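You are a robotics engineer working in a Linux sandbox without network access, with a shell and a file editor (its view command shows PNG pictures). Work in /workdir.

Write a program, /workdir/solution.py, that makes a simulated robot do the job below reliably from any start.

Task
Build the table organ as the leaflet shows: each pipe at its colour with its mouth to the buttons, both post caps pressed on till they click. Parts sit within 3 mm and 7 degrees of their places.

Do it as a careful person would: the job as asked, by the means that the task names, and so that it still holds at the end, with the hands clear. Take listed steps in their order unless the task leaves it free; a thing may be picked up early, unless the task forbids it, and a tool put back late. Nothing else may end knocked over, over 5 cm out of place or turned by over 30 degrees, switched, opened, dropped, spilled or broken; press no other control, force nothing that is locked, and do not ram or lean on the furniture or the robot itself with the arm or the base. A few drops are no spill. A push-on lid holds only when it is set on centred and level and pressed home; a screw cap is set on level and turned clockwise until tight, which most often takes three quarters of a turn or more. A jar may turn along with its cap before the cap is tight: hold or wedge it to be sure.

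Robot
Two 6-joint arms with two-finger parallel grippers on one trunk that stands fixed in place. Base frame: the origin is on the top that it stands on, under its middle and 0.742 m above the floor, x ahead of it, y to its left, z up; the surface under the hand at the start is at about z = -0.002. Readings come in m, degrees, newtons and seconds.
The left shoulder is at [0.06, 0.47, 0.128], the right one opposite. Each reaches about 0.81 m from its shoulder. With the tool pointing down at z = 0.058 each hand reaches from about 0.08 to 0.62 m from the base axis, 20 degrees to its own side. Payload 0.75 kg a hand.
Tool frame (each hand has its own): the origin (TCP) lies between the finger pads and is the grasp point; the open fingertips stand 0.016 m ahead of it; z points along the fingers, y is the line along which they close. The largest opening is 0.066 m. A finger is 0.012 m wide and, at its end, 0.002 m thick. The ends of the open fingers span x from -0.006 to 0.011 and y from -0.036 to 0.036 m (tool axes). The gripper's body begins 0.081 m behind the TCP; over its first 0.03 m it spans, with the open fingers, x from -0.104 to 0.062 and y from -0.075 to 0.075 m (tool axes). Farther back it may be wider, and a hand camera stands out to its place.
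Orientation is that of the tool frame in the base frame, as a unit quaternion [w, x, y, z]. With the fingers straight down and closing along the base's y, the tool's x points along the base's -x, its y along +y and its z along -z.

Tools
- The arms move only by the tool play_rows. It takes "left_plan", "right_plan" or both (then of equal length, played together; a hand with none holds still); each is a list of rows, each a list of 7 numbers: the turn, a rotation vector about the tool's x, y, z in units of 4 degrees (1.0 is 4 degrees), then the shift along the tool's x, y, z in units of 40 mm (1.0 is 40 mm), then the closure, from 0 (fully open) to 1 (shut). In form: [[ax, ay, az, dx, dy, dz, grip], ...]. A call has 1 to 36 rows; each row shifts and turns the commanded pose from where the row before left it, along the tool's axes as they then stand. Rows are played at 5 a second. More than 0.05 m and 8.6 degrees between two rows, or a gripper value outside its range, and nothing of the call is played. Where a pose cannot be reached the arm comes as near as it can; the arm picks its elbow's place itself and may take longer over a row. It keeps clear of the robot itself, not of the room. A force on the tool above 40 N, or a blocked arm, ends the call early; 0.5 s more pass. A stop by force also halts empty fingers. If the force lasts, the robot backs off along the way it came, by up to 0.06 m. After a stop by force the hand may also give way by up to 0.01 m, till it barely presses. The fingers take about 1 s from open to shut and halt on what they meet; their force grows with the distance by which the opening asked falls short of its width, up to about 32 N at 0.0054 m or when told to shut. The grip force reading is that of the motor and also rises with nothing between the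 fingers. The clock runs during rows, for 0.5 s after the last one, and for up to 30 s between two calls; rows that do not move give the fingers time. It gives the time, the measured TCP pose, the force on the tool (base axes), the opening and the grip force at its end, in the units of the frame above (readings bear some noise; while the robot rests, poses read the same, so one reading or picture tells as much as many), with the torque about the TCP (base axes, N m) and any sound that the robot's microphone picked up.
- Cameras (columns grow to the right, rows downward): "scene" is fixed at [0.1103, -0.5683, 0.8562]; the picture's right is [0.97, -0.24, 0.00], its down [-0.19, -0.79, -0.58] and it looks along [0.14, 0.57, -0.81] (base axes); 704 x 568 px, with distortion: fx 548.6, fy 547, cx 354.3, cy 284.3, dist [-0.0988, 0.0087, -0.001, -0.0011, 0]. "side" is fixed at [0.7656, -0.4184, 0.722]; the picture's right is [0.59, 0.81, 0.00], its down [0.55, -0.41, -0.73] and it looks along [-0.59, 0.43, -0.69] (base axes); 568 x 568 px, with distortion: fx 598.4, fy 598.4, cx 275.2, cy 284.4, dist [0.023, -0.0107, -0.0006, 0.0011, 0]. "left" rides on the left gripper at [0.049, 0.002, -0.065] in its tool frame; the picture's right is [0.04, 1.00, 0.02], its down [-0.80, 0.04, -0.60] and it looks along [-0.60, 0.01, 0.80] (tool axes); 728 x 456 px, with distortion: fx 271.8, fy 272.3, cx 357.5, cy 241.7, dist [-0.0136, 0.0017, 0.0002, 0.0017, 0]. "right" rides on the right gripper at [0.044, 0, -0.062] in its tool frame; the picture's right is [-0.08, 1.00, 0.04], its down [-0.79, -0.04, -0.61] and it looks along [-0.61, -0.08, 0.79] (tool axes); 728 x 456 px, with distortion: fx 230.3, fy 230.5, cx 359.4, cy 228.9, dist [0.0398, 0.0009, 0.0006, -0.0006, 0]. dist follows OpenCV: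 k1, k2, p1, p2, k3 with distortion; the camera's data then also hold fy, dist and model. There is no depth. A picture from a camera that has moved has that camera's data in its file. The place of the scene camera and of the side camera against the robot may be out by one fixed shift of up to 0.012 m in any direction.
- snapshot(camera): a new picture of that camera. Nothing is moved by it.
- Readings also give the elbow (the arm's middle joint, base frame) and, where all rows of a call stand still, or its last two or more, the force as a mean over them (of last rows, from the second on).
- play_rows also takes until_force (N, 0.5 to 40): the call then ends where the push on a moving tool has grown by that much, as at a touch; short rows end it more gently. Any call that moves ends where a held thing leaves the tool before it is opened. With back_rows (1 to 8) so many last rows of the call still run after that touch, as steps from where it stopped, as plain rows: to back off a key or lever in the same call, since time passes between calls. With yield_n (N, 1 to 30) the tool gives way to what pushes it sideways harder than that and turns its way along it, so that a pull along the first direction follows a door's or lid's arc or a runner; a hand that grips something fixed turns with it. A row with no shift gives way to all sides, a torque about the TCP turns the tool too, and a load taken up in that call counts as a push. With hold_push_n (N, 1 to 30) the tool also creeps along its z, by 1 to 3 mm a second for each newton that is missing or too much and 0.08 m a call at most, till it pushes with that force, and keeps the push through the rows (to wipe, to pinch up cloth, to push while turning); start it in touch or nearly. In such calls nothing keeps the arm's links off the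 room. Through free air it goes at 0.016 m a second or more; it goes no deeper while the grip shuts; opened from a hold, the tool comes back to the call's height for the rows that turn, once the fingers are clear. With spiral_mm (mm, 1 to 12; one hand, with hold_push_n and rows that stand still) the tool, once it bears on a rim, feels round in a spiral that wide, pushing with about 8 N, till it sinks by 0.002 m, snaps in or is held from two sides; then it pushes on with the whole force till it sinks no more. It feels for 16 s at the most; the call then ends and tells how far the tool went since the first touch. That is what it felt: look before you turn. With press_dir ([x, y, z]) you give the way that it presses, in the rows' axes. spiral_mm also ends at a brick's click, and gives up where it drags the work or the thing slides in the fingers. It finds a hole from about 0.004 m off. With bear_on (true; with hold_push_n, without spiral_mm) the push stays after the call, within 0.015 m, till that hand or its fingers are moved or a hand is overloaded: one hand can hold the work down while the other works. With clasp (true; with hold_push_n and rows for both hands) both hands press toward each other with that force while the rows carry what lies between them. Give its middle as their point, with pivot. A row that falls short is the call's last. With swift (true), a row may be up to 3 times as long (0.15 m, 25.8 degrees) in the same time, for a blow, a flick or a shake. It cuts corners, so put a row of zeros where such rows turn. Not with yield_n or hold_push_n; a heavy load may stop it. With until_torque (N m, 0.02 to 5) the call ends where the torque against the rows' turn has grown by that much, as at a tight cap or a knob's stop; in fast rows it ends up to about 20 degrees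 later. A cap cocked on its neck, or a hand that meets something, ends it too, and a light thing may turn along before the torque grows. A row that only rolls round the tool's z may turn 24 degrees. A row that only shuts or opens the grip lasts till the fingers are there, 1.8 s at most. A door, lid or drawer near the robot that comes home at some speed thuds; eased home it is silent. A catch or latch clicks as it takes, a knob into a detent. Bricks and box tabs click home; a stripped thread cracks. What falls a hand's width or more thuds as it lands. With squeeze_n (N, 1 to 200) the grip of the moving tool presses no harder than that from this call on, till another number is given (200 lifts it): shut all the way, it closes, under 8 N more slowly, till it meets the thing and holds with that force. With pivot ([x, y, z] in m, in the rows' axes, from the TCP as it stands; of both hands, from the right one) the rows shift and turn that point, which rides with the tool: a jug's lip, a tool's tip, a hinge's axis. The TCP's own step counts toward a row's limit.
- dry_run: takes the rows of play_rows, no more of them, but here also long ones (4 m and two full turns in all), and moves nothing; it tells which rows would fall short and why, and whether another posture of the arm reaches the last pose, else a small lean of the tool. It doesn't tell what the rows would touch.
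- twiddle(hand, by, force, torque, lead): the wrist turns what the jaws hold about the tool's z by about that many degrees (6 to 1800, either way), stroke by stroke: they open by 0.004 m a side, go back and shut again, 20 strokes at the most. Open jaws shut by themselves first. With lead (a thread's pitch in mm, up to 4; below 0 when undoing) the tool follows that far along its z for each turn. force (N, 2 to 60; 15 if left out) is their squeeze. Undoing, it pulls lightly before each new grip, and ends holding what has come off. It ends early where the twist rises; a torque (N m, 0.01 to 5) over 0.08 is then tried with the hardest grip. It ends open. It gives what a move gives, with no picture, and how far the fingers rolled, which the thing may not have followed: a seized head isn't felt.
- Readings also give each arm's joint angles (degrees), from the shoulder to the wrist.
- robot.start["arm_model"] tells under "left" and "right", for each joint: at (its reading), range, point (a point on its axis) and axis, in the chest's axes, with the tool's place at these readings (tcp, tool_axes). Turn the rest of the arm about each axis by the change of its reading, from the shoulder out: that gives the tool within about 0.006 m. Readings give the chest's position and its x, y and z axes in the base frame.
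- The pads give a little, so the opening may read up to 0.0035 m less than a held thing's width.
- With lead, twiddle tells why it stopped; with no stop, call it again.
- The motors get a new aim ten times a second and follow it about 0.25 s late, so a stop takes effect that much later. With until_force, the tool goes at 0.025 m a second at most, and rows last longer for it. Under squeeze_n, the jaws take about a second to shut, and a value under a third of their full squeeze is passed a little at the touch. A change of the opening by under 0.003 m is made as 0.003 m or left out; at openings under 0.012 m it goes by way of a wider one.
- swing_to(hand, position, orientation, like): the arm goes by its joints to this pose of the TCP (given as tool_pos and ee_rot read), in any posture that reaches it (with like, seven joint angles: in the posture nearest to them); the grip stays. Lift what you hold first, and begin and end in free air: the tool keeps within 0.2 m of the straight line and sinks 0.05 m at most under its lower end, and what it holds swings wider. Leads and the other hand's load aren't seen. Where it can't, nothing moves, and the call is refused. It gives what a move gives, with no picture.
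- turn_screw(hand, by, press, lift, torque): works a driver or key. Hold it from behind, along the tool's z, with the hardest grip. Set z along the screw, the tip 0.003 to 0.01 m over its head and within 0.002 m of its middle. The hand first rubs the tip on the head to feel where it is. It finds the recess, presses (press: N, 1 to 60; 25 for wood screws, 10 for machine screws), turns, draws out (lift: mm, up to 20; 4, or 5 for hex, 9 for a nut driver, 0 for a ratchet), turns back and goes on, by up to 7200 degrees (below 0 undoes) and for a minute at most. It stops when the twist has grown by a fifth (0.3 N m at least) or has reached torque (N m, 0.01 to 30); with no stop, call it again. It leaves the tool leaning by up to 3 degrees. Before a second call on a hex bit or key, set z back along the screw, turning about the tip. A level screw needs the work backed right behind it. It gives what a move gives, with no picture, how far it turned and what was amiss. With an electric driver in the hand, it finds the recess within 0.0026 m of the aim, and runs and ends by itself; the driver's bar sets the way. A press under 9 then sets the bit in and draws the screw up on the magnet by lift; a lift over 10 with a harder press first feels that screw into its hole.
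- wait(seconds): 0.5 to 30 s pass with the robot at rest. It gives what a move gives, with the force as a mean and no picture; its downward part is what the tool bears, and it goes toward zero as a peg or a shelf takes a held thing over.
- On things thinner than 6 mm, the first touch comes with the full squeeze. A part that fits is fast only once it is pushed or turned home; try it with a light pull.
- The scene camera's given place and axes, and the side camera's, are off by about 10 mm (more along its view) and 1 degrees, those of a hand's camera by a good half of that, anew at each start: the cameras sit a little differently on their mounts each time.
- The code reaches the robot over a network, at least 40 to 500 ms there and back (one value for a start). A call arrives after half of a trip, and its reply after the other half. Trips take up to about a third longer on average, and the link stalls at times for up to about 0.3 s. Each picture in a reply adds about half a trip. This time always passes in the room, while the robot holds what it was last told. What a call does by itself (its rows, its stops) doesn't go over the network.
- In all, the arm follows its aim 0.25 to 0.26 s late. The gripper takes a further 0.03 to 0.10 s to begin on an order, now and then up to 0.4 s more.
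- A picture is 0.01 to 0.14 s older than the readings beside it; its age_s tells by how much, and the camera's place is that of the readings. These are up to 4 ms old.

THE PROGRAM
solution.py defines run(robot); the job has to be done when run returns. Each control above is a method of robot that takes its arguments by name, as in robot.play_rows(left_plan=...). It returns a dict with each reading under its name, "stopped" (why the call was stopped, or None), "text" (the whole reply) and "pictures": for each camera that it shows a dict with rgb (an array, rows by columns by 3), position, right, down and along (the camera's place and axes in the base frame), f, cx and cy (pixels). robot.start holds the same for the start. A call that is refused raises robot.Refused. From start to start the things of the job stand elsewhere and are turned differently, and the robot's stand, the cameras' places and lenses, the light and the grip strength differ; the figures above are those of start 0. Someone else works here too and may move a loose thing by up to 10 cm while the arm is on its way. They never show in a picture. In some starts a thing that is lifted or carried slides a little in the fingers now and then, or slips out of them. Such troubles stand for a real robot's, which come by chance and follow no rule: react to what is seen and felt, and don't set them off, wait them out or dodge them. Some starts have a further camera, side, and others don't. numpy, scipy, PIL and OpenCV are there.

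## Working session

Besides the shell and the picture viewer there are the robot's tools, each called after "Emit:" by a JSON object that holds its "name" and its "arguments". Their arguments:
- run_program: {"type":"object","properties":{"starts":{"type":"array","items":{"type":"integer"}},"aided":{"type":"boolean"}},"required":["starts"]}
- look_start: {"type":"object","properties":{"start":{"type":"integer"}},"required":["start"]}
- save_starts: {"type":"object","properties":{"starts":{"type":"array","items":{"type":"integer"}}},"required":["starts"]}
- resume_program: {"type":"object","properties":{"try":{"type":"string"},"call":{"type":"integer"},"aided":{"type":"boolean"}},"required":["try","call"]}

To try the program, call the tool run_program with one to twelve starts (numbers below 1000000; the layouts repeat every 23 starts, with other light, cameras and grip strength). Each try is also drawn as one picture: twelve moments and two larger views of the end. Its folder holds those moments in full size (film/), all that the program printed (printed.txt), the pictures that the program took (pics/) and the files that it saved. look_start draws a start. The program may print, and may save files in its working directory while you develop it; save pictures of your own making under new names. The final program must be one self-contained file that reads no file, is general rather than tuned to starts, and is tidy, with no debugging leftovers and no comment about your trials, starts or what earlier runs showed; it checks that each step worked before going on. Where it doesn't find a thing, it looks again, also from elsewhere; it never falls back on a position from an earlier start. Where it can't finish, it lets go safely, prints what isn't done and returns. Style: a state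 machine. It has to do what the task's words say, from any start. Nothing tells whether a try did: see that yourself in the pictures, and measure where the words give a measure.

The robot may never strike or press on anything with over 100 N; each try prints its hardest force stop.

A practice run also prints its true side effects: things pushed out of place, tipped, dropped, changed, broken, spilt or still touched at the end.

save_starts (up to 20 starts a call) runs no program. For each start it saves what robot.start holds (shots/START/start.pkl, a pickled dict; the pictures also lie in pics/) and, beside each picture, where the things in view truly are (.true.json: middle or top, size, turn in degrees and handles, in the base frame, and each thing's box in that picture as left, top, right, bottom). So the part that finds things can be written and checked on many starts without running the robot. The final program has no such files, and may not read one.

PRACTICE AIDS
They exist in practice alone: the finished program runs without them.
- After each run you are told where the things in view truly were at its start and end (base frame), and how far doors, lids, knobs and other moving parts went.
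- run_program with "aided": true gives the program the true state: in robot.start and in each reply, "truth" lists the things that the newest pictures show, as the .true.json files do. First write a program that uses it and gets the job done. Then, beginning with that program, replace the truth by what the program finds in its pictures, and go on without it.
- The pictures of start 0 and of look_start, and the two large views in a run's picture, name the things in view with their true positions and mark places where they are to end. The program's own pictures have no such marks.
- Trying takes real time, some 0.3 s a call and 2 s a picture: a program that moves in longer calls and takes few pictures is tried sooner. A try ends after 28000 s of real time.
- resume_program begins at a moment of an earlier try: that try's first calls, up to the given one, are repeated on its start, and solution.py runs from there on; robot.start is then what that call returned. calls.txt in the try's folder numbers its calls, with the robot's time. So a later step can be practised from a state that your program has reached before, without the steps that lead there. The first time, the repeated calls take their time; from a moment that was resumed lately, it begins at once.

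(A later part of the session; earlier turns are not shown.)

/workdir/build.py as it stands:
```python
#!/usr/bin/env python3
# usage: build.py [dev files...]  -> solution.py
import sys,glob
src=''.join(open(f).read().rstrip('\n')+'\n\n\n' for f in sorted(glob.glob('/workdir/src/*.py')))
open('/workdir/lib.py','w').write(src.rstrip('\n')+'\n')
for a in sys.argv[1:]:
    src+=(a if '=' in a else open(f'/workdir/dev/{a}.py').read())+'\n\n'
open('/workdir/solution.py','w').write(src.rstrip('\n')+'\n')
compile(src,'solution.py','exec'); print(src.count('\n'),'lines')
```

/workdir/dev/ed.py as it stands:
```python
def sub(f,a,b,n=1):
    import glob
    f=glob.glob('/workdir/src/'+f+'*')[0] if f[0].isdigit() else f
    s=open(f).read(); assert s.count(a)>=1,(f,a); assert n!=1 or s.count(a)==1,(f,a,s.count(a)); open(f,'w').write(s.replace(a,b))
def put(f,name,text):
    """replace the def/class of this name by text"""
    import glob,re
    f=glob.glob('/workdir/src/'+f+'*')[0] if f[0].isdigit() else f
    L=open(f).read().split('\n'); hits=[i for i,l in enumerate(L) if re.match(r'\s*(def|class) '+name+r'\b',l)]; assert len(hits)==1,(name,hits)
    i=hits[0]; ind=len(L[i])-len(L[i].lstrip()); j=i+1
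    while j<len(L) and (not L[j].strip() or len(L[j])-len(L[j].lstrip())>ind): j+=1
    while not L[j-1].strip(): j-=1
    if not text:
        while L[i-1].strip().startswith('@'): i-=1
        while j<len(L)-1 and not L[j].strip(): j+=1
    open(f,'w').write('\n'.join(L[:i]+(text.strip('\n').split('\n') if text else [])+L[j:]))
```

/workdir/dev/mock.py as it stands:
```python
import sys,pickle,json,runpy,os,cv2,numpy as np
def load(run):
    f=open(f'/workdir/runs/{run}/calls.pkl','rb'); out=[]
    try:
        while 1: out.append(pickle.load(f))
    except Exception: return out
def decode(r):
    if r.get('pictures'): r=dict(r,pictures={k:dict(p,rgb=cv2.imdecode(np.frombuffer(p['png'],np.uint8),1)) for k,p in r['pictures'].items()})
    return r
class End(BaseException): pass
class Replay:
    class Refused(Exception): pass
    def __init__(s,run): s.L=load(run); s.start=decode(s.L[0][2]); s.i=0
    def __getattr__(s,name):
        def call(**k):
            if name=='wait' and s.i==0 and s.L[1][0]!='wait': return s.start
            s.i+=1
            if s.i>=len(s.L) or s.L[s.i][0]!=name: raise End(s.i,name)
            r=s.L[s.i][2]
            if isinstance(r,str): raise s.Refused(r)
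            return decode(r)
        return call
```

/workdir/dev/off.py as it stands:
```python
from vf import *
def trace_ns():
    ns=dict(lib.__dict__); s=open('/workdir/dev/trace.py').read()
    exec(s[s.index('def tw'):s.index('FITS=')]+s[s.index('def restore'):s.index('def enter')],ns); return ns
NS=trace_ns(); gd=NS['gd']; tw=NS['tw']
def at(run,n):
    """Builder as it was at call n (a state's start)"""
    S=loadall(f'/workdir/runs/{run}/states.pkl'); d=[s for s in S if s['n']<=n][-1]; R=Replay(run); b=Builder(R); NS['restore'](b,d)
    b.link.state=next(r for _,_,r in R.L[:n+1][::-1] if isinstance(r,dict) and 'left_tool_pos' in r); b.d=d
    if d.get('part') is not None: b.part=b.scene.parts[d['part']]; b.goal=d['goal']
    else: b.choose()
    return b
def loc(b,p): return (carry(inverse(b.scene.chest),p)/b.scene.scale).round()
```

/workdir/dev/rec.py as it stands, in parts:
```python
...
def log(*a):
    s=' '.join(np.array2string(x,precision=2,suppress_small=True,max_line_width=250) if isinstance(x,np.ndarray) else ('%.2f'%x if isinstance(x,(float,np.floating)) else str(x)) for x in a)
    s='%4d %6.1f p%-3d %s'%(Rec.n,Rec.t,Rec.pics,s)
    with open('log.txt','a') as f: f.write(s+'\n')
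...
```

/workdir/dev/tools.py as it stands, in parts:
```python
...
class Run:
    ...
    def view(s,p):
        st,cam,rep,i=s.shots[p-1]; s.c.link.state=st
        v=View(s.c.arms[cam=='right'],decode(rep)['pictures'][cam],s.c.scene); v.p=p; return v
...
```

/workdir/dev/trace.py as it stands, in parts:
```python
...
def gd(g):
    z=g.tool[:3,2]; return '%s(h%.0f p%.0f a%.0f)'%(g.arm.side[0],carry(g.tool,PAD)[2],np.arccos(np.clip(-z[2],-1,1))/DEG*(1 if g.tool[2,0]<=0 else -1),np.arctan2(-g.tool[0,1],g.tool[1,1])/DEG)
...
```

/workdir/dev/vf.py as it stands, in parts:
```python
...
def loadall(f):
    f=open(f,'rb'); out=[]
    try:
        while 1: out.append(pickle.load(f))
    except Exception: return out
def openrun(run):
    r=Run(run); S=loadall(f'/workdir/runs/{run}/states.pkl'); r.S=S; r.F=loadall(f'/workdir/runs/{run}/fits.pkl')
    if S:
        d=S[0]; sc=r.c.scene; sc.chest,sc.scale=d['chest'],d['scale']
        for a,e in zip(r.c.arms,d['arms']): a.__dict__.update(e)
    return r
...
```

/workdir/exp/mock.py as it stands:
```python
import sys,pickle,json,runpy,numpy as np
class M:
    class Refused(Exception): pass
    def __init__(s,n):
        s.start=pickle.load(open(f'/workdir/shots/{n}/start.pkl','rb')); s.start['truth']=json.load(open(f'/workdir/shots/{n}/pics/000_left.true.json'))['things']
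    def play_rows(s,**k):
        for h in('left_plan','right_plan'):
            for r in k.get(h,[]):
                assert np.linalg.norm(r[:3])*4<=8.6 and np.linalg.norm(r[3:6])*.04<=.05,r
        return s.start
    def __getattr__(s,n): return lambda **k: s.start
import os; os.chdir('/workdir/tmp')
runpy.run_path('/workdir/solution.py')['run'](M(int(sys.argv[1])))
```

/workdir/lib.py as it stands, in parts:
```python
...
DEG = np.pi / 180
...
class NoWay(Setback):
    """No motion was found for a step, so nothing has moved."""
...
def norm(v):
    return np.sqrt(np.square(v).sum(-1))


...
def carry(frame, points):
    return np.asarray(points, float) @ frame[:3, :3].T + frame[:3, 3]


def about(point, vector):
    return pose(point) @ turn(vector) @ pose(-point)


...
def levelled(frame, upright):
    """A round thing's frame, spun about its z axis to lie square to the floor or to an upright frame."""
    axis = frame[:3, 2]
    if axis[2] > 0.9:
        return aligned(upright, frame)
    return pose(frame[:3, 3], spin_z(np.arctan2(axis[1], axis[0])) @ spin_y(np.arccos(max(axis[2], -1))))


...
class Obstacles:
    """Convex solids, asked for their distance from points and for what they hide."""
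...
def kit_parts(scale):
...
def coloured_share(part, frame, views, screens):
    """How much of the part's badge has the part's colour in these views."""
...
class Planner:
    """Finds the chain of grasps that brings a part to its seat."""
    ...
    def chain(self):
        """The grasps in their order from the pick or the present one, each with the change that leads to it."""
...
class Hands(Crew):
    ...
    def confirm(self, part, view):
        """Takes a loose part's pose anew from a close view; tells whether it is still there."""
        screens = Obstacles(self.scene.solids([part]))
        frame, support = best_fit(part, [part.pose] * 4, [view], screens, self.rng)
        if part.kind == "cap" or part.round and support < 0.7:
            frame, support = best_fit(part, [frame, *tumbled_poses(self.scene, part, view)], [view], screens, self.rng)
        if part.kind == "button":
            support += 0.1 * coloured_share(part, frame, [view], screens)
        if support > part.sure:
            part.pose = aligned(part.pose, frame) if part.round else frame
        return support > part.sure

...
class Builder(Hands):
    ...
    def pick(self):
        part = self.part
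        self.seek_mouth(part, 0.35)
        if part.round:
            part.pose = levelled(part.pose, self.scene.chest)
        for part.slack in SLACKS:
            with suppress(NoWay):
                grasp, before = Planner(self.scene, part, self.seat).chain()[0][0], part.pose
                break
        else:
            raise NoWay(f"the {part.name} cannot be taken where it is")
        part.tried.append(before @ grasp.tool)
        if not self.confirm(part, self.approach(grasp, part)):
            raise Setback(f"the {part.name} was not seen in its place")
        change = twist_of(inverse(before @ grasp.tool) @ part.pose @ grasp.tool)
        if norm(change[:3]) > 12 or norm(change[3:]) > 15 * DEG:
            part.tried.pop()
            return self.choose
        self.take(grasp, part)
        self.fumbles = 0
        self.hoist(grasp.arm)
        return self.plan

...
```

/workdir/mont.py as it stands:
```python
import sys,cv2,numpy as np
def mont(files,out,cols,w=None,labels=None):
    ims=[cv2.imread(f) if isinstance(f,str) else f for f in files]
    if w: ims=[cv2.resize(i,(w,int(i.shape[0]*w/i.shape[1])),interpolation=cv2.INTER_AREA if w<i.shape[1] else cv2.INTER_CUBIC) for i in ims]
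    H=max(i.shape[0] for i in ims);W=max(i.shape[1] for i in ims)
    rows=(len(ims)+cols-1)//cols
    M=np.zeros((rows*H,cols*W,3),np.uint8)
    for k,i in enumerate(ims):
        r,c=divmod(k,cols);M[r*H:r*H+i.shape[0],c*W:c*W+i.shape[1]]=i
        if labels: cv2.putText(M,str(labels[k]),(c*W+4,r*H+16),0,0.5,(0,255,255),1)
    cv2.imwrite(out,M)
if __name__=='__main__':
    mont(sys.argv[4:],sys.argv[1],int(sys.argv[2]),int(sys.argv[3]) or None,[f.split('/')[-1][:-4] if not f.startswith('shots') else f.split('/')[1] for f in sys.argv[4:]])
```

View /workdir/tmp/m.png

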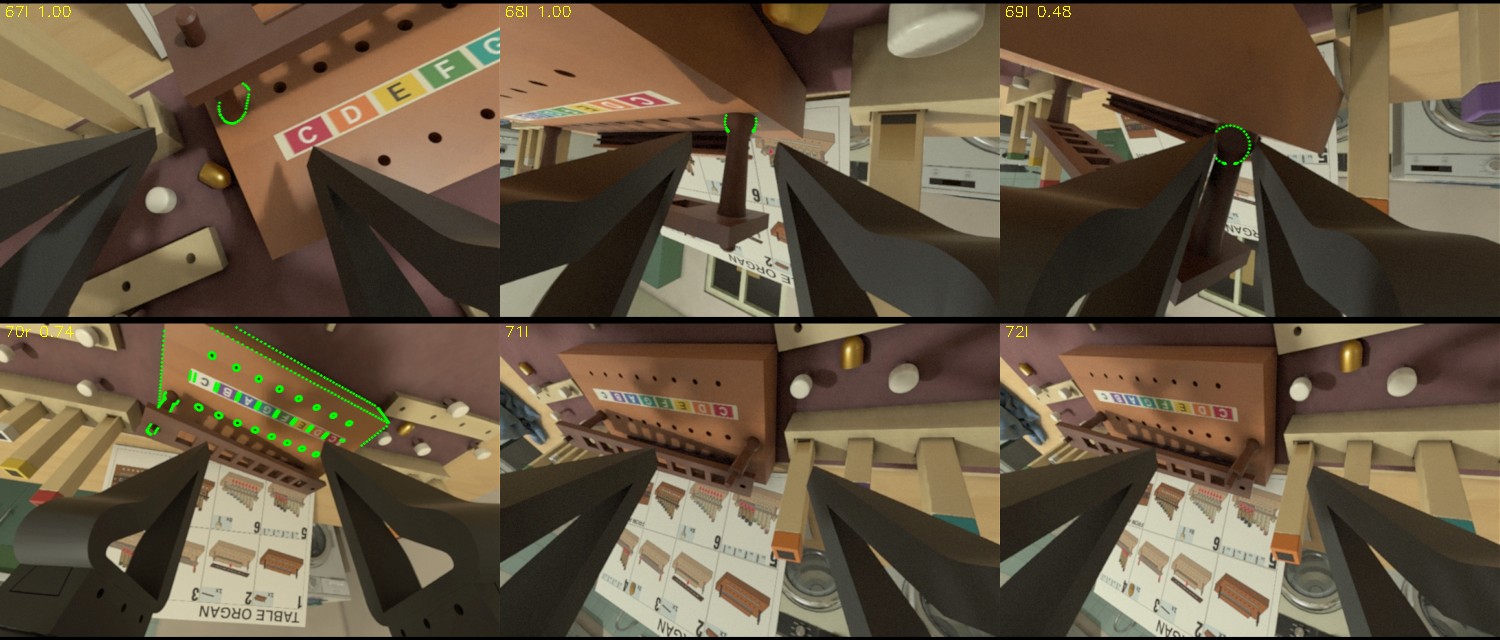

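```bash
cd /workdir; grep -c "STOPPED.*left the tool" runs/0{16,17,18,19,20,21}*/log.txt | grep -v ":0"; grep -c "shifted in the fingers" runs/0{18,19,20,21}*/log.txt | grep -v ":0"; grep -h -A3 "STATE plan" runs/0{19,21}*/log.txt | grep -c "FAILED"; grep -h "STATE plan" runs/0{19,21}*/log.txt | wc -l; cat dev/tools.py | head -40; cat > tmp/t31.py <<'EOF'
from vf import *
kind=sys.argv[1]
for run in sys.argv[2:]:
    r=openrun(run); sc=r.c.scene; parts={p.name:p for p in kit_parts(sc.scale)}; out=[]
    for f in r.F:
        if f[0]=='confirm' and kind in f[1] and f[4]:
            out.append('%d:%.2f'%(f[2],coloured_share(parts[f[1]],f[3],[r.view(f[2])],Obstacles(f[5]))))
    print(run,*out)
EOF
./py tmp/t31.py cap $(cd runs; ls -d 019* 020* 021*)
```

```text
runs/018_start0/log.txt:1
runs/020_start14/log.txt:2
runs/020_start17/log.txt:1
runs/021_start13/log.txt:1
runs/021_start14/log.txt:1
runs/021_start17/log.txt:1
runs/018_start7/log.txt:3
runs/018_start8/log.txt:1
runs/019_start7/log.txt:2
runs/020_start13/log.txt:4
runs/020_start14/log.txt:1
runs/020_start16/log.txt:1
runs/020_start17/log.txt:2
runs/021_start14/log.txt:1
5
390
import sys,os; sys.path[:0]=['/workdir','/workdir/dev']
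os.environ['OPENBLAS_NUM_THREADS']='1'
from lib import *
import lib,pickle,time
from mock import *
from mont import mont
np.set_printoptions(precision=2,suppress=True,linewidth=220)
def getcal(c): return (c.scene.chest,c.scene.scale,[(a.offsets,a.mount_error) for a in c.arms])
def setcal(c,v):
    c.scene.chest,c.scene.scale=v[:2]
    for a,o in zip(c.arms,v[2]): a.offsets,a.mount_error=o
class Run:
    def __init__(s,run):
        s.run=run; r=Replay(run); s.c=Crew(r); s.L=r.L; s.truth=r.start.get('truth'); s.shots=[]; st=r.start
        for i,(n,k,rep) in enumerate(r.L):
            if isinstance(rep,str): continue
            if 'left_tool_pos' in rep: st=rep
            if n=='snapshot': s.shots.append((st,k['camera'],rep,i))
        f=f'/workdir/runs/{run}/cal.pkl'
        if os.path.exists(f): setcal(s.c,pickle.load(open(f,'rb')))
    def view(s,p):
        st,cam,rep,i=s.shots[p-1]; s.c.link.state=st
        v=View(s.c.arms[cam=='right'],decode(rep)['pictures'][cam],s.c.scene); v.p=p; return v
    def savecal(s): pickle.dump(getcal(s.c),open(f'/workdir/runs/{s.run}/cal.pkl','wb'))
def draw(view,items,half=None,size=360,centre=None):
    P=[]
    for shape,f,screens in items:
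        p,_=shape.edges(f,view.eye); P.append(view.project(p[view.shows(p,screens)]))
    A=P[0] if P else []
    if half and centre is None: centre=view.project(carry(items[0][1],Z*(25 if items[0][0].length>60 else 8)))
    if centre is None: centre=(A.min(0)+A.max(0))/2 if len(A) else np.array([364,228])
    if half is None: half=np.ptp(A,axis=0).max()/2+12 if len(A) else 300
    z=size/(2*half); M=np.array([[z,0,size/2-z*centre[0]],[0,z,size/2-z*centre[1]]])
    I=cv2.warpAffine(np.ascontiguousarray(view.rgb[...,::-1]),M,(size,size),flags=cv2.INTER_CUBIC); I=(255*(I/255.)**.75).astype(np.uint8)
    for k,p in enumerate(P):
        for q in p*z+M[:,2]: cv2.circle(I,tuple((q*8).round().astype(int)),6,[(0,255,0),(255,255,0),(255,0,255)][k%3],-1,cv2.LINE_AA,3)
    return I
def truthparts(r,truth=None):
    sc=r.c.scene; out=[]; kit=kit_parts(sc.scale)
    for t in truth or r.truth:
019_start0 47:0.98 72:0.76 73:0.89
019_start11 59:0.93 70:0.98 72:0.94
019_start2 47:0.84 77:0.60 78:0.43
019_start4 59:0.98 60:0.98 71:0.98 72:0.97
019_start6 47:0.85 48:0.88 49:0.77 50:0.98 51:0.89 62:0.89
019_start7 47:0.86 48:0.98 59:0.93
019_start8 47:0.98 58:0.98
019_start9 47:0.90 58:0.83
020_start12 51:0.98 57:0.78 58:0.83 69:0.98
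020_start13 47:0.85 65:0.98
020_start14 47:0.98 48:0.88 71:0.95 72:0.96 84:0.93 87:0.97 90:0.97 93:0.94 96:0.94 99:0.94 102:0.94 105:0.98 106:0.00 113:0.00 117:0.00 120:0.00 121:0.98 143:0.80 165:0.75 187:0.81 209:0.90
020_start16 47:0.92 48:0.90 49:0.89 50:0.88 57:0.98 58:0.98 60:0.92 71:0.79 73:0.89
020_start17 47:0.72 48:0.98 58:0.95 59:0.98 60:0.20 62:0.98 63:0.90 74:0.98 75:0.98
020_start18 47:0.98 48:0.98 58:0.88 59:0.98 60:0.98 61:0.98 63:0.79 64:0.98 65:0.98 66:0.98 77:0.98
021_start12 47:0.90 52:0.98 53:0.91 54:0.98 65:0.98
021_start13 47:0.79 58:0.98
021_start14 47:0.98 49:0.87 61:0.98
021_start17 47:0.98 48:0.91 53:0.98 54:0.87 55:0.98 60:0.98 61:0.98 72:0.98
021_start18 47:0.98 59:0.00 62:0.00 63:0.00 65:0.00 67:0.00 68:0.00 91:0.75 102:0.00 103:0.98 105:0.98 124:0.89 145:0.00 147:0.00 150:0.00 152:0.00 154:0.00 160:0.00 161:0.86 177:0.88 195:0.78
```

```bash
cd /workdir; for k in button pipe; do ./py tmp/t31.py $k $(cd runs; ls -d 019* 020* 021*) > tmp/share_$k.txt & done; wait; for k in button pipe; do echo $k; awk '{printf "%s n=%d ", $1, NF-1; for(i=2;i<=NF;i++){split($i,a,":"); if(a[2]<0.5) printf "%s ", $i}; print ""}' tmp/share_$k.txt; done
```

```text
button
019_start0 n=8 206:0.00 220:0.00 240:0.00 250:0.00 260:0.00 
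019_start11 n=9 205:0.00 225:0.00 245:0.01 265:0.00 275:0.00 285:0.00 
019_start2 n=8 209:0.00 219:0.11 273:0.00 
019_start4 n=8 207:0.00 227:0.00 237:0.00 247:0.12 257:0.00 271:0.00 
019_start6 n=8 198:0.00 208:0.00 228:0.42 242:0.24 252:0.00 272:0.00 
019_start7 n=8 259:0.34 
019_start8 n=12 180:0.00 236:0.42 
019_start9 n=9 180:0.00 200:0.15 210:0.00 220:0.00 230:0.00 250:0.00 
020_start12 n=31 237:0.33 243:0.00 244:0.46 254:0.00 255:0.00 279:0.43 296:0.00 299:0.00 312:0.00 320:0.00 331:0.14 370:0.38 428:0.00 431:0.00 438:0.00 439:0.00 458:0.10 476:0.00 477:0.00 505:0.30 527:0.00 550:0.07 590:0.08 
020_start13 n=24 340:0.00 350:0.01 361:0.00 381:0.09 386:0.09 434:0.21 448:0.00 485:0.00 486:0.24 538:0.21 602:0.22 654:0.23 
020_start14 n=0 
020_start16 n=13 230:0.19 240:0.00 250:0.00 271:0.42 297:0.33 308:0.48 320:0.13 
020_start17 n=84 237:0.00 248:0.00 257:0.00 270:0.00 334:0.11 362:0.00 468:0.18 587:0.00 596:0.00 600:0.00 601:0.00 610:0.00 618:0.00 621:0.00 625:0.00 628:0.00 632:0.00 635:0.00 639:0.00 642:0.00 645:0.00 648:0.00 651:0.00 654:0.00 658:0.00 661:0.00 664:0.00 667:0.00 670:0.00 673:0.00 676:0.00 679:0.00 682:0.00 685:0.00 688:0.00 691:0.00 694:0.00 697:0.00 700:0.00 701:0.00 702:0.00 748:0.03 770:0.00 792:0.00 802:0.00 805:0.00 808:0.00 811:0.00 814:0.00 817:0.00 820:0.00 823:0.00 826:0.00 829:0.00 832:0.00 835:0.00 838:0.00 841:0.00 844:0.00 847:0.00 
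020_start18 n=38 216:0.00 217:0.00 219:0.00 255:0.25 265:0.00 268:0.00 271:0.00 274:0.00 277:0.00 280:0.00 283:0.00 286:0.00 289:0.00 293:0.00 296:0.00 299:0.00 302:0.00 305:0.00 314:0.00 364:0.00 372:0.00 384:0.00 475:0.00 507:0.00 520:0.37 540:0.46 
021_start12 n=49 253:0.42 258:0.42 259:0.46 268:0.45 278:0.00 289:0.46 293:0.47 297:0.47 299:0.48 301:0.44 303:0.48 311:0.46 315:0.46 317:0.44 323:0.47 325:0.49 327:0.45 358:0.47 369:0.00 371:0.07 381:0.49 383:0.44 387:0.46 389:0.46 391:0.45 395:0.08 401:0.45 405:0.48 407:0.48 
021_start13 n=8 388:0.01 397:0.01 408:0.00 438:0.37 448:0.21 
021_start14 n=10 227:0.00 265:0.02 284:0.36 291:0.00 292:0.18 
021_start17 n=11 232:0.00 251:0.21 
021_start18 n=0 
pipe
019_start0 n=10 132:0.40 143:0.45 174:0.40 
019_start11 n=10 153:0.43 168:0.33 194:0.45 
019_start2 n=9 125:0.00 197:0.49 
019_start4 n=12 115:0.46 116:0.47 142:0.27 
019_start6 n=9 103:0.39 154:0.46 182:0.39 
019_start7 n=10 154:0.23 
019_start8 n=9 122:0.21 
019_start9 n=9 155:0.44 160:0.25 
020_start12 n=33 80:0.42 128:0.37 193:0.35 209:0.44 226:0.44 638:0.31 670:0.02 671:0.32 738:0.14 750:0.28 751:0.48 
020_start13 n=19 100:0.00 132:0.00 174:0.43 202:0.10 232:0.09 251:0.00 256:0.00 
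020_start14 n=34 273:0.00 295:0.00 531:0.47 533:0.00 573:0.00 576:0.03 641:0.41 644:0.13 681:0.33 684:0.22 687:0.26 690:0.00 693:0.00 696:0.00 733:0.49 782:0.00 
020_start16 n=14 130:0.47 163:0.38 184:0.00 190:0.22 
020_start17 n=10 114:0.00 
020_start18 n=11 112:0.09 144:0.32 146:0.25 158:0.30 
021_start12 n=15 76:0.46 106:0.00 214:0.20 242:0.38 
021_start13 n=22 83:0.48 94:0.00 124:0.00 166:0.37 191:0.00 222:0.00 310:0.00 361:0.25 510:0.35 538:0.00 542:0.00 547:0.00 588:0.00 
021_start14 n=17 100:0.00 109:0.27 149:0.29 162:0.44 198:0.46 203:0.43 211:0.29 
021_start17 n=10 107:0.00 
021_start18 n=29 237:0.47 337:0.22 384:0.45 424:0.00 425:0.00 464:0.33 547:0.00 550:0.02 573:0.41 635:0.00 
```

```bash
cd /workdir; ./lg 021_start14 700 742 "TEXT|travel|  sight" | cut -c1-150; ./py dev/vf.py 021_start14 3 500 201:f 202:f 203:f 204:f 207:f 209:f
```

```text
700 p193 line r 6 err(tool) [-0.0 0.2 0.0 -0.1 0.2 -0.3]
701 p193 line r 4 err(tool) [0.2 -0.1 -0.4 0.2 -0.1 -0.0]
702 p193 line r 5 err(tool) [-1.5 -0.8 -2.9 0.1 -0.3 0.1]
703 p193 STOPPED play_rows stopped in row 3 (right hand): it sank and bears again, or is held from two sides; the commanded pose is now the measured o
704 p193 feel moved [-0.6 -0.3 -10.0] False
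705 p194 measure own [0.4 1.7 -49.8 -0.1 0.7 -0.2] d [0.0 0.2 -0.0] doubt 1.19
706 p195 measure l [-0.0 0.3 -49.5 0.3 0.9 -0.2] d [0.2 -0.1 -0.4] doubt 0.50
706 p195 STATE release purple pipe cpu 99
708 p195 line r 38 err(tool) [-0.2 -1.7 -0.3 -0.1 -0.2 -0.0]
708 p195 STATE inspect purple pipe cpu 99
710 p197 board [-0.0 -0.1 0. 0. 0. 0.0]
710 p197 measure l [0.4 -0.7 -49.9 0.3 0.1 -0.3] d [0.1 -0.0 -0.1] doubt 1.01
710 p197 measure r [-0.2 -0.5 -49.5 0.0 0.3 -0.3] d [-0.3 -0.1 -0.5] doubt 0.51
710 p197 mouth False [6. -6. -6. -6.] [6. -6. -6. -6.]
710 p197 STATE pick white pipe cpu 100
710 p197 mouth False [0.8 -0.2 0. -0.4] [0.8 -0.2 0. -0.4]
710 p197 chain l(h86 p30 a-90) meeting r(h53 p115 a90) resting r(h86 p-45 a-90)
715 p198 confirm True [0.6 0.7 2.0] [0.5 -0.8 -0.1] [34.3 265.8 -47.1]
716 p198 line l 21 err(tool) [2.3 0.0 -0.7 -0.1 0.2 -0.0]
717 p198 line l 16 err(tool) [-1.4 0.3 -0.3 -0.0 0.3 0.3]
718 p198 grip l 18.30
719 p198 line l 60 err(tool) [0.4 -0.7 1.1 0.1 -0.1 -0.4]
719 p198 STATE plan white pipe cpu 103
720 p199 chain l(h85 p30 a-90) meeting r(h36 p-65 a-90) resting r(h86 p45 a90)
720 p199 STATE hand_over white pipe cpu 105
728 p201 line r 18 err(tool) [1.8 0.1 0.4 0.2 -0.1 0.1]
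729 p201 line r 11 err(tool) [-0.8 0.7 -1.5 -0.1 0.1 -0.1]
730 p201 grip r 18.00
732 p201 line l 38 err(tool) [0.1 -1.9 -0.6 -0.1 0.3 -0.4]
732 p201 STATE plan white pipe cpu 105
733 p202 chain r(h36 p-66 a-90) resting r(h86 p45 a90)
733 p202 STATE lay_down white pipe cpu 105
738 p202 line r 26 err(tool) [-0.9 0.6 -0.6 -0.0 -0.0 -0.0]
739 p202 line r 12 err(tool) [0.3 -0.2 -0.4 0.0 -0. -0.0]
741 p202 line r 28 err(tool) [0.9 -1.0 0.7 -0.3 0.0 0.0]
741 p202 STATE pick white pipe cpu 105
741 p202 mouth False [0.8 -0.9 0. -5.5] [0.8 -0.9 0. -5.5]
741 p202 chain r(h86 p-65 a-90)
```

View /workdir/tmp/m.png

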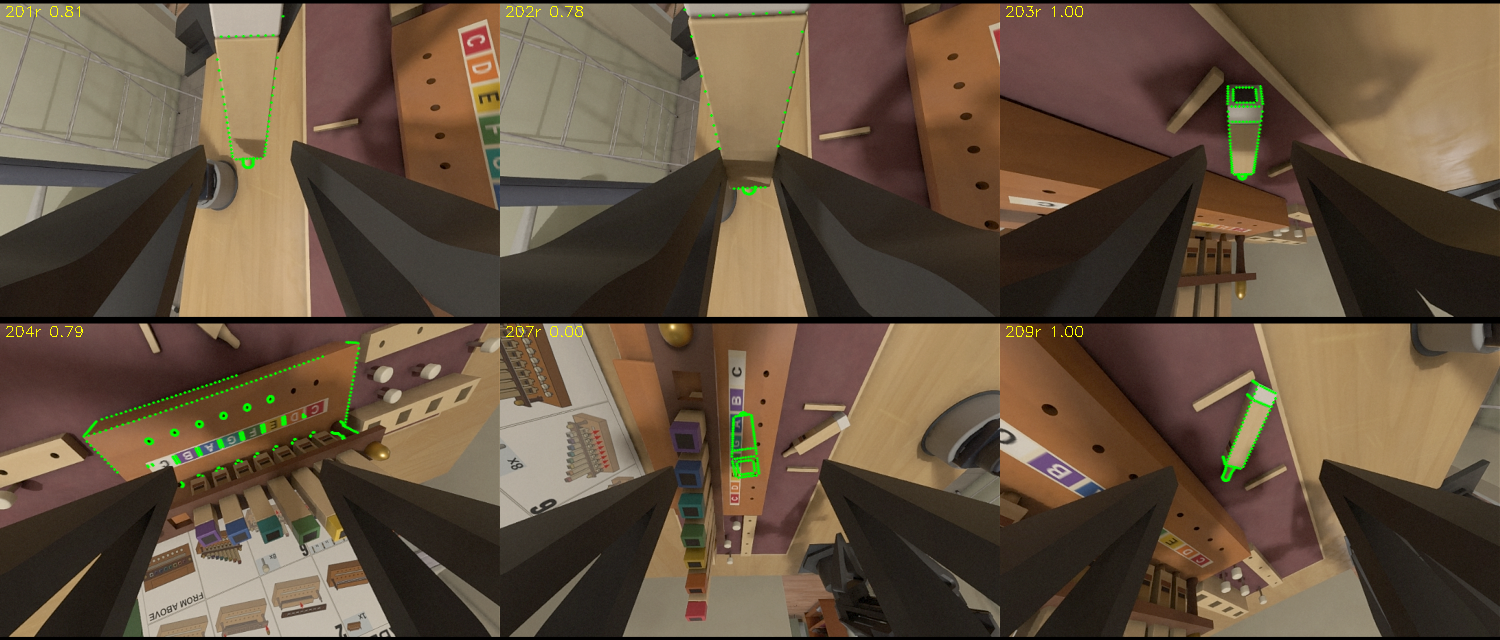

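```bash
cd /workdir; cat > tmp/e3.py <<'EOF'
from ed import *
sub('80','''        if part.kind == "button":
            support += 0.1 * coloured_share(part, frame, [view], screens)
''','''        if part.round:
            share = coloured_share(part, frame, [view], screens)
            support = support + 0.1 * share if part.kind == "button" else support * (share > 0.15)
''')
EOF
./py tmp/e3.py; python3 build.py rec trace "TMAX=4000"; grep -H "cannot be taken" runs/02[01]*/log.txt | awk '{k=$1" "$7" "$8" "$9; if(!(k in s)){s[k]=1; print}}' | cut -c1-120
cat > tmp/t32.py <<'EOF'
from off import *
import re
for run in sys.argv[1:]:
    seen_=[]
    for l in open(f'/workdir/runs/{run}/log.txt'):
        if 'cannot be taken' not in l: continue
        n=int(l.split()[0]); S=[s for s in loadall(f'/workdir/runs/{run}/states.pkl') if s['n']<=n]
        b=at(run,n); p=b.part
        if p.place is None or abs(np.linalg.det(b.scene.chest)-1)>1e-3 or sum(norm(p.middle-m)<25 for m in seen_)>1: continue
        seen_.append(p.middle); seen=levelled(p.pose,b.scene.chest) if p.round else p.pose
        print(run,n,p.name,loc(b,carry(seen,p.badge)),seen[:3,2]); t=time.time()
        for a in (25,-25,50,-50) if p.round else (15,-15,28,-28):
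            p.pose=about(carry(seen,p.badge),a*DEG*(Z if p.round else seen[:3,2]))@seen; out=[]
            for p.slack in (12,8):
                try: c=Planner(b.scene,p,b.seat).chain(); out=[p.slack]+[(ch.__name__+' ' if ch else '')+gd(g) for g,ch in c]; break
                except NoWay: pass
            if out: print('    ',a,*out)
EOF
./py tmp/t32.py 020_start12 020_start13 020_start14 021_start12 > tmp/o1 & ./py tmp/t32.py 020_start17 020_start18 021_start13 020_start16 > tmp/o2; wait; cat tmp/o1 tmp/o2
```

```text
2452 lines
runs/020_start12/log.txt:1385 2509.6 p428 SETBACK pick the white button cannot be taken where it is
runs/020_start12/log.txt:1391 2520.9 p431 SETBACK pick the white button cannot be taken where it is
runs/020_start12/log.txt:1414 2566.5 p439 SETBACK pick the white button cannot be taken where it is
runs/020_start13/log.txt: 574 1193.6 p176 SETBACK pick the orange pipe cannot be taken where it is
runs/020_start14/log.txt: 277  515.1 p84  SETBACK pick the brass cap cannot be taken where it is
runs/020_start14/log.txt: 723 1158.0 p257 SETBACK pick the green pipe cannot be taken where it is
runs/020_start14/log.txt:1964 3530.1 p681 SETBACK pick the red pipe cannot be taken where it is
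runs/020_start14/log.txt:1970 3538.1 p684 SETBACK pick the red pipe cannot be taken where it is
runs/020_start14/log.txt:1976 3545.9 p687 SETBACK pick the red pipe cannot be taken where it is
runs/020_start14/log.txt:1982 3554.0 p690 SETBACK pick the red pipe cannot be taken where it is
runs/020_start14/log.txt:1988 3561.6 p693 SETBACK pick the red pipe cannot be taken where it is
runs/020_start16/log.txt: 639 1153.1 p184 SETBACK pick the blue pipe cannot be taken where it is
runs/020_start17/log.txt: 934 1908.4 p279 SETBACK pick the white button cannot be taken where it is
runs/020_start17/log.txt:1833 3348.8 p618 SETBACK pick the white button cannot be taken where it is
runs/020_start17/log.txt:1839 3358.5 p621 SETBACK pick the white button cannot be taken where it is
runs/020_start17/log.txt:1848 3373.8 p625 SETBACK pick the white button cannot be taken where it is
runs/020_start17/log.txt:1854 3381.4 p628 SETBACK pick the white button cannot be taken where it is
runs/020_start17/log.txt:1863 3395.5 p632 SETBACK pick the white button cannot be taken where it is
runs/020_start17/log.txt:1869 3403.3 p635 SETBACK pick the white button cannot be taken where it is
runs/020_start17/log.txt:1878 3414.2 p639 SETBACK pick the white button cannot be taken where it is
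runs/020_start17/log.txt:1884 3421.7 p642 SETBACK pick the white button cannot be taken where it is
runs/020_start17/log.txt:1890 3429.7 p645 SETBACK pick the white button cannot be taken where it is
runs/020_start17/log.txt:1896 3437.7 p648 SETBACK pick the white button cannot be taken where it is
runs/020_start17/log.txt:1902 3445.5 p651 SETBACK pick the white button cannot be taken where it is
runs/020_start17/log.txt:1908 3453.4 p654 SETBACK pick the white button cannot be taken where it is
runs/020_start17/log.txt:1917 3464.6 p658 SETBACK pick the white button cannot be taken where it is
runs/020_start17/log.txt:1923 3472.6 p661 SETBACK pick the white button cannot be taken where it is
runs/020_start17/log.txt:1929 3480.4 p664 SETBACK pick the white button cannot be taken where it is
runs/020_start17/log.txt:1935 3487.9 p667 SETBACK pick the white button cannot be taken where it is
runs/020_start17/log.txt:1941 3495.6 p670 SETBACK pick the white button cannot be taken where it is
runs/020_start17/log.txt:1947 3503.2 p673 SETBACK pick the white button cannot be taken where it is
runs/020_start17/log.txt:1953 3510.7 p676 SETBACK pick the white button cannot be taken where it is
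runs/020_start17/log.txt:1959 3518.3 p679 SETBACK pick the white button cannot be taken where it is
runs/020_start17/log.txt:1965 3525.8 p682 SETBACK pick the white button cannot be taken where it is
runs/020_start17/log.txt:1971 3533.3 p685 SETBACK pick the white button cannot be taken where it is
runs/020_start17/log.txt:1977 3540.9 p688 SETBACK pick the white button cannot be taken where it is
runs/020_start17/log.txt:1983 3548.6 p691 SETBACK pick the white button cannot be taken where it is
runs/020_start17/log.txt:1989 3556.1 p694 SETBACK pick the white button cannot be taken where it is
runs/020_start17/log.txt:1995 3563.7 p697 SETBACK pick the white button cannot be taken where it is
runs/020_start17/log.txt:2254 3968.4 p799 SETBACK pick the white button cannot be taken where it is
runs/020_start17/log.txt:2262 3984.0 p802 SETBACK pick the white button cannot be taken where it is
runs/020_start17/log.txt:2269 3993.8 p805 SETBACK pick the white button cannot be taken where it is
runs/020_start17/log.txt:2276 4003.3 p808 SETBACK pick the white button cannot be taken where it is
runs/020_start17/log.txt:2283 4012.8 p811 SETBACK pick the white button cannot be taken where it is
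runs/020_start17/log.txt:2290 4022.6 p814 SETBACK pick the white button cannot be taken where it is
runs/020_start17/log.txt:2297 4032.3 p817 SETBACK pick the white button cannot be taken where it is
runs/020_start17/log.txt:2306 4048.5 p820 SETBACK pick the white button cannot be taken where it is
runs/020_start17/log.txt:2313 4058.3 p823 SETBACK pick the white button cannot be taken where it is
runs/020_start17/log.txt:2320 4068.2 p826 SETBACK pick the white button cannot be taken where it is
runs/020_start17/log.txt:2327 4078.4 p829 SETBACK pick the white button cannot be taken where it is
runs/020_start17/log.txt:2334 4088.3 p832 SETBACK pick the white button cannot be taken where it is
runs/020_start17/log.txt:2341 4098.5 p835 SETBACK pick the white button cannot be taken where it is
runs/020_start17/log.txt:2348 4108.6 p838 SETBACK pick the white button cannot be taken where it is
runs/020_start17/log.txt:2355 4118.7 p841 SETBACK pick the white button cannot be taken where it is
runs/020_start17/log.txt:2362 4128.8 p844 SETBACK pick the white button cannot be taken where it is
runs/020_start17/log.txt:2369 4138.4 p847 SETBACK pick the white button cannot be taken where it is
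runs/020_start18/log.txt: 910 1787.6 p265 SETBACK pick the white button cannot be taken where it is
runs/020_start18/log.txt:1001 1918.4 p299 SETBACK pick the white button cannot be taken where it is
runs/020_start18/log.txt:1011 1931.6 p302 SETBACK pick the white button cannot be taken where it is
runs/020_start18/log.txt:1269 2610.8 p372 SETBACK pick the white button cannot be taken where it is
runs/020_start18/log.txt:1309 2698.1 p384 SETBACK pick the white button cannot be taken where it is
runs/020_start18/log.txt:1781 4143.8 p507 SETBACK pick the white button cannot be taken where it is
runs/020_start18/log.txt:1822 4241.7 p520 SETBACK pick the white button cannot be taken where it is
runs/020_start18/log.txt:1829 4253.7 p523 SETBACK pick the white button cannot be taken where it is
runs/020_start18/log.txt:1835 4270.1 p526 SETBACK pick the white button cannot be taken where it is
runs/020_start18/log.txt:1841 4284.9 p529 SETBACK pick the white button cannot be taken where it is
runs/020_start18/log.txt:1847 4300.1 p532 SETBACK pick the white button cannot be taken where it is
runs/020_start18/log.txt:1868 4356.1 p540 SETBACK pick the white button cannot be taken where it is
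runs/021_start12/log.txt:1014 2013.3 p287 SETBACK pick the white button cannot be taken where it is
runs/021_start12/log.txt:1026 2035.3 p289 SETBACK pick the white button cannot be taken where it is
runs/021_start12/log.txt:1033 2048.1 p291 SETBACK pick the white button cannot be taken where it is
runs/021_start12/log.txt:1040 2060.9 p293 SETBACK pick the white button cannot be taken where it is
runs/021_start12/log.txt:1047 2073.4 p295 SETBACK pick the white button cannot be taken where it is
runs/021_start12/log.txt:1054 2086.1 p297 SETBACK pick the white button cannot be taken where it is
runs/021_start12/log.txt:1061 2098.8 p299 SETBACK pick the white button cannot be taken where it is
runs/021_start12/log.txt:1068 2111.7 p301 SETBACK pick the white button cannot be taken where it is
runs/021_start12/log.txt:1075 2124.6 p303 SETBACK pick the white button cannot be taken where it is
runs/021_start12/log.txt:1082 2137.7 p305 SETBACK pick the white button cannot be taken where it is
runs/021_start12/log.txt:1089 2149.6 p307 SETBACK pick the white button cannot be taken where it is
runs/021_start12/log.txt:1096 2161.5 p309 SETBACK pick the white button cannot be taken where it is
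runs/021_start12/log.txt:1103 2172.9 p311 SETBACK pick the white button cannot be taken where it is
runs/021_start12/log.txt:1110 2185.7 p313 SETBACK pick the white button cannot be taken where it is
runs/021_start12/log.txt:1117 2198.4 p315 SETBACK pick the white button cannot be taken where it is
runs/021_start12/log.txt:1124 2211.1 p317 SETBACK pick the white button cannot be taken where it is
runs/021_start12/log.txt:1131 2224.0 p319 SETBACK pick the white button cannot be taken where it is
runs/021_start12/log.txt:1138 2235.8 p321 SETBACK pick the white button cannot be taken where it is
runs/021_start12/log.txt:1145 2247.1 p323 SETBACK pick the white button cannot be taken where it is
runs/021_start12/log.txt:1152 2260.1 p325 SETBACK pick the white button cannot be taken where it is
runs/021_start12/log.txt:1275 2464.6 p367 SETBACK pick the white button cannot be taken where it is
runs/021_start12/log.txt:1284 2483.4 p369 SETBACK pick the white button cannot be taken where it is
runs/021_start12/log.txt:1291 2495.5 p371 SETBACK pick the white button cannot be taken where it is
runs/021_start12/log.txt:1298 2506.8 p373 SETBACK pick the white button cannot be taken where it is
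runs/021_start12/log.txt:1305 2518.0 p375 SETBACK pick the white button cannot be taken where it is
runs/021_start12/log.txt:1312 2529.3 p377 SETBACK pick the white button cannot be taken where it is
runs/021_start12/log.txt:1319 2540.9 p379 SETBACK pick the white button cannot be taken where it is
runs/021_start12/log.txt:1326 2552.4 p381 SETBACK pick the white button cannot be taken where it is
runs/021_start12/log.txt:1333 2565.0 p383 SETBACK pick the white button cannot be taken where it is
runs/021_start12/log.txt:1340 2577.8 p385 SETBACK pick the white button cannot be taken where it is
runs/021_start12/log.txt:1347 2590.6 p387 SETBACK pick the white button cannot be taken where it is
runs/021_start12/log.txt:1354 2603.2 p389 SETBACK pick the white button cannot be taken where it is
runs/021_start12/log.txt:1361 2615.9 p391 SETBACK pick the white button cannot be taken where it is
runs/021_start12/log.txt:1368 2628.8 p393 SETBACK pick the white button cannot be taken where it is
runs/021_start12/log.txt:1376 2651.9 p395 SETBACK pick the white button cannot be taken where it is
runs/021_start12/log.txt:1383 2671.6 p397 SETBACK pick the white button cannot be taken where it is
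runs/021_start12/log.txt:1390 2684.8 p399 SETBACK pick the white button cannot be taken where it is
runs/021_start12/log.txt:1397 2696.6 p401 SETBACK pick the white button cannot be taken where it is
runs/021_start12/log.txt:1404 2709.5 p403 SETBACK pick the white button cannot be taken where it is
runs/021_start12/log.txt:1411 2721.1 p405 SETBACK pick the white button cannot be taken where it is
runs/021_start13/log.txt: 446  952.7 p126 SETBACK pick the orange pipe cannot be taken where it is
runs/021_start13/log.txt:1019 2182.8 p311 SETBACK pick the orange pipe cannot be taken where it is
runs/021_start13/log.txt:1685 3614.8 p512 SETBACK pick the orange pipe cannot be taken where it is
runs/021_start13/log.txt:1774 3794.8 p540 SETBACK pick the orange pipe cannot be taken where it is
runs/021_start13/log.txt:1787 3821.1 p544 SETBACK pick the orange pipe cannot be taken where it is
runs/021_start13/log.txt:1803 3847.7 p549 SETBACK pick the orange pipe cannot be taken where it is
runs/021_start18/log.txt: 200  401.1 p59  SETBACK pick the brass cap cannot be taken where it is
020_start13 574 orange pipe [-74. 162.  -8.] [-0.96  0.12  0.26]
020_start13 654 orange pipe [-82. 151. -18.] [-0.99  0.04  0.13]
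020_start13 729 orange pipe [ 45. 160. -13.] [ 0.02 -0.99  0.17]
020_start13 738 orange pipe [ 46. 163. -12.] [ 0.03 -0.98  0.18]
020_start14 277 brass cap [-17.  81.   5.] [ 0.09  0.99 -0.06]
020_start14 283 brass cap [-16.  75.   0.] [ 0.19  0.97 -0.12]
020_start14 358 brass cap [ 47. 198. -36.] [-1.    0.09  0.04]
020_start14 723 green pipe [  -9. -164.    8.] [ 0.85 -0.01  0.53]
     15 8 r(h126 p115 a-90) resting l(h103 p45 a-90)
     28 12 r(h126 p115 a-90) resting l(h103 p-45 a90)
     -28 8 r(h81 p-65 a180)
020_start14 761 green pipe [  -4. -165.    8.] [ 0.89 -0.03  0.46]
     15 8 r(h126 p115 a-90) resting l(h103 p45 a-90)
     28 12 r(h126 p115 a-90) resting l(h103 p-45 a90)
020_start14 1964 red pipe [ -9. 130.  -2.] [ 0.13  0.99 -0.  ]
020_start14 1970 red pipe [ -9. 130.  -2.] [0.12 0.99 0.01]
021_start12 1014 white button [-21. 115.   8.] [-0.2  -0.98  0.04]
021_start12 1026 white button [-20. 114.   7.] [-0.18 -0.98  0.03]
020_start17 934 white button [ 75.  54. -35.] [0.99 0.13 0.07]
020_start17 975 white button [-18.  46.   5.] [ 0.06  0.   -1.  ]
020_start17 981 white button [-18.  46.   5.] [-0.01  0.   -1.  ]
020_start17 1833 white button [  8. -72.  33.] [0.99 0.15 0.08]
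020_start17 1839 white button [  4. -70.  33.] [ 0.92 -0.39  0.04]
020_start17 1917 white button [ 11. -67.   6.] [ 0.11 -0.99  0.06]
020_start17 1923 white button [  7. -70.   2.] [ 0.01 -1.   -0.01]
020_start18 910 white button [57. 91.  9.] [0.85 0.52 0.09]
020_start18 918 white button [62. 96.  8.] [ 1.   -0.01  0.09]
021_start13 446 orange pipe [ 30. 179.  10.] [-0.01  1.    0.  ]
     -28 12 l(h146 p-65 a180) meeting r(h80 p-65 a-0) meeting l(h146 p65 a-90)
021_start13 573 orange pipe [-75. 163.  -8.] [-0.98  0.08  0.19]
021_start13 654 orange pipe [-88. 162. -12.] [-1.   -0.01 -0.02]
021_start13 737 orange pipe [ 61. 162. -13.] [-0.02 -1.   -0.07]
021_start13 750 orange pipe [ 62. 161.  -9.] [-0.03 -1.   -0.09]
     15 12 l(h146 p115 a-90) resting l(h102 p-45 a90)
021_start13 1019 orange pipe [ 49. 152. -14.] [ 0.06 -0.97  0.23]
021_start13 1774 orange pipe [-85. 160.  -2.] [0.01 0.99 0.16]
     28 12 l(h146 p-65 a-0) meeting r(h80 p-65 a180) meeting l(h146 p-45 a90)
     -28 12 l(h146 p-65 a90)
021_start13 1787 orange pipe [-88. 157.  -2.] [-0.02  1.    0.1 ]
     28 12 r(h124 p-115 a-0) meeting l(h146 p-45 a90)
     -28 12 l(h146 p-65 a90)
020_start16 639 blue pipe [-187.  -94.  -44.] [-0.84  0.55  0.01]
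```

```bash
cd /workdir; cat > tmp/e4.py <<'EOF'
from ed import *
sub('90','''        else:
            raise NoWay(f"the {part.name} cannot be taken''','''        else:
            self.seat.steps += 8
            raise NoWay(f"the {part.name} cannot be taken''')
EOF
./py tmp/e4.py; python3 build.py rec trace "TMAX=3600"
```

```text
2453 lines
```

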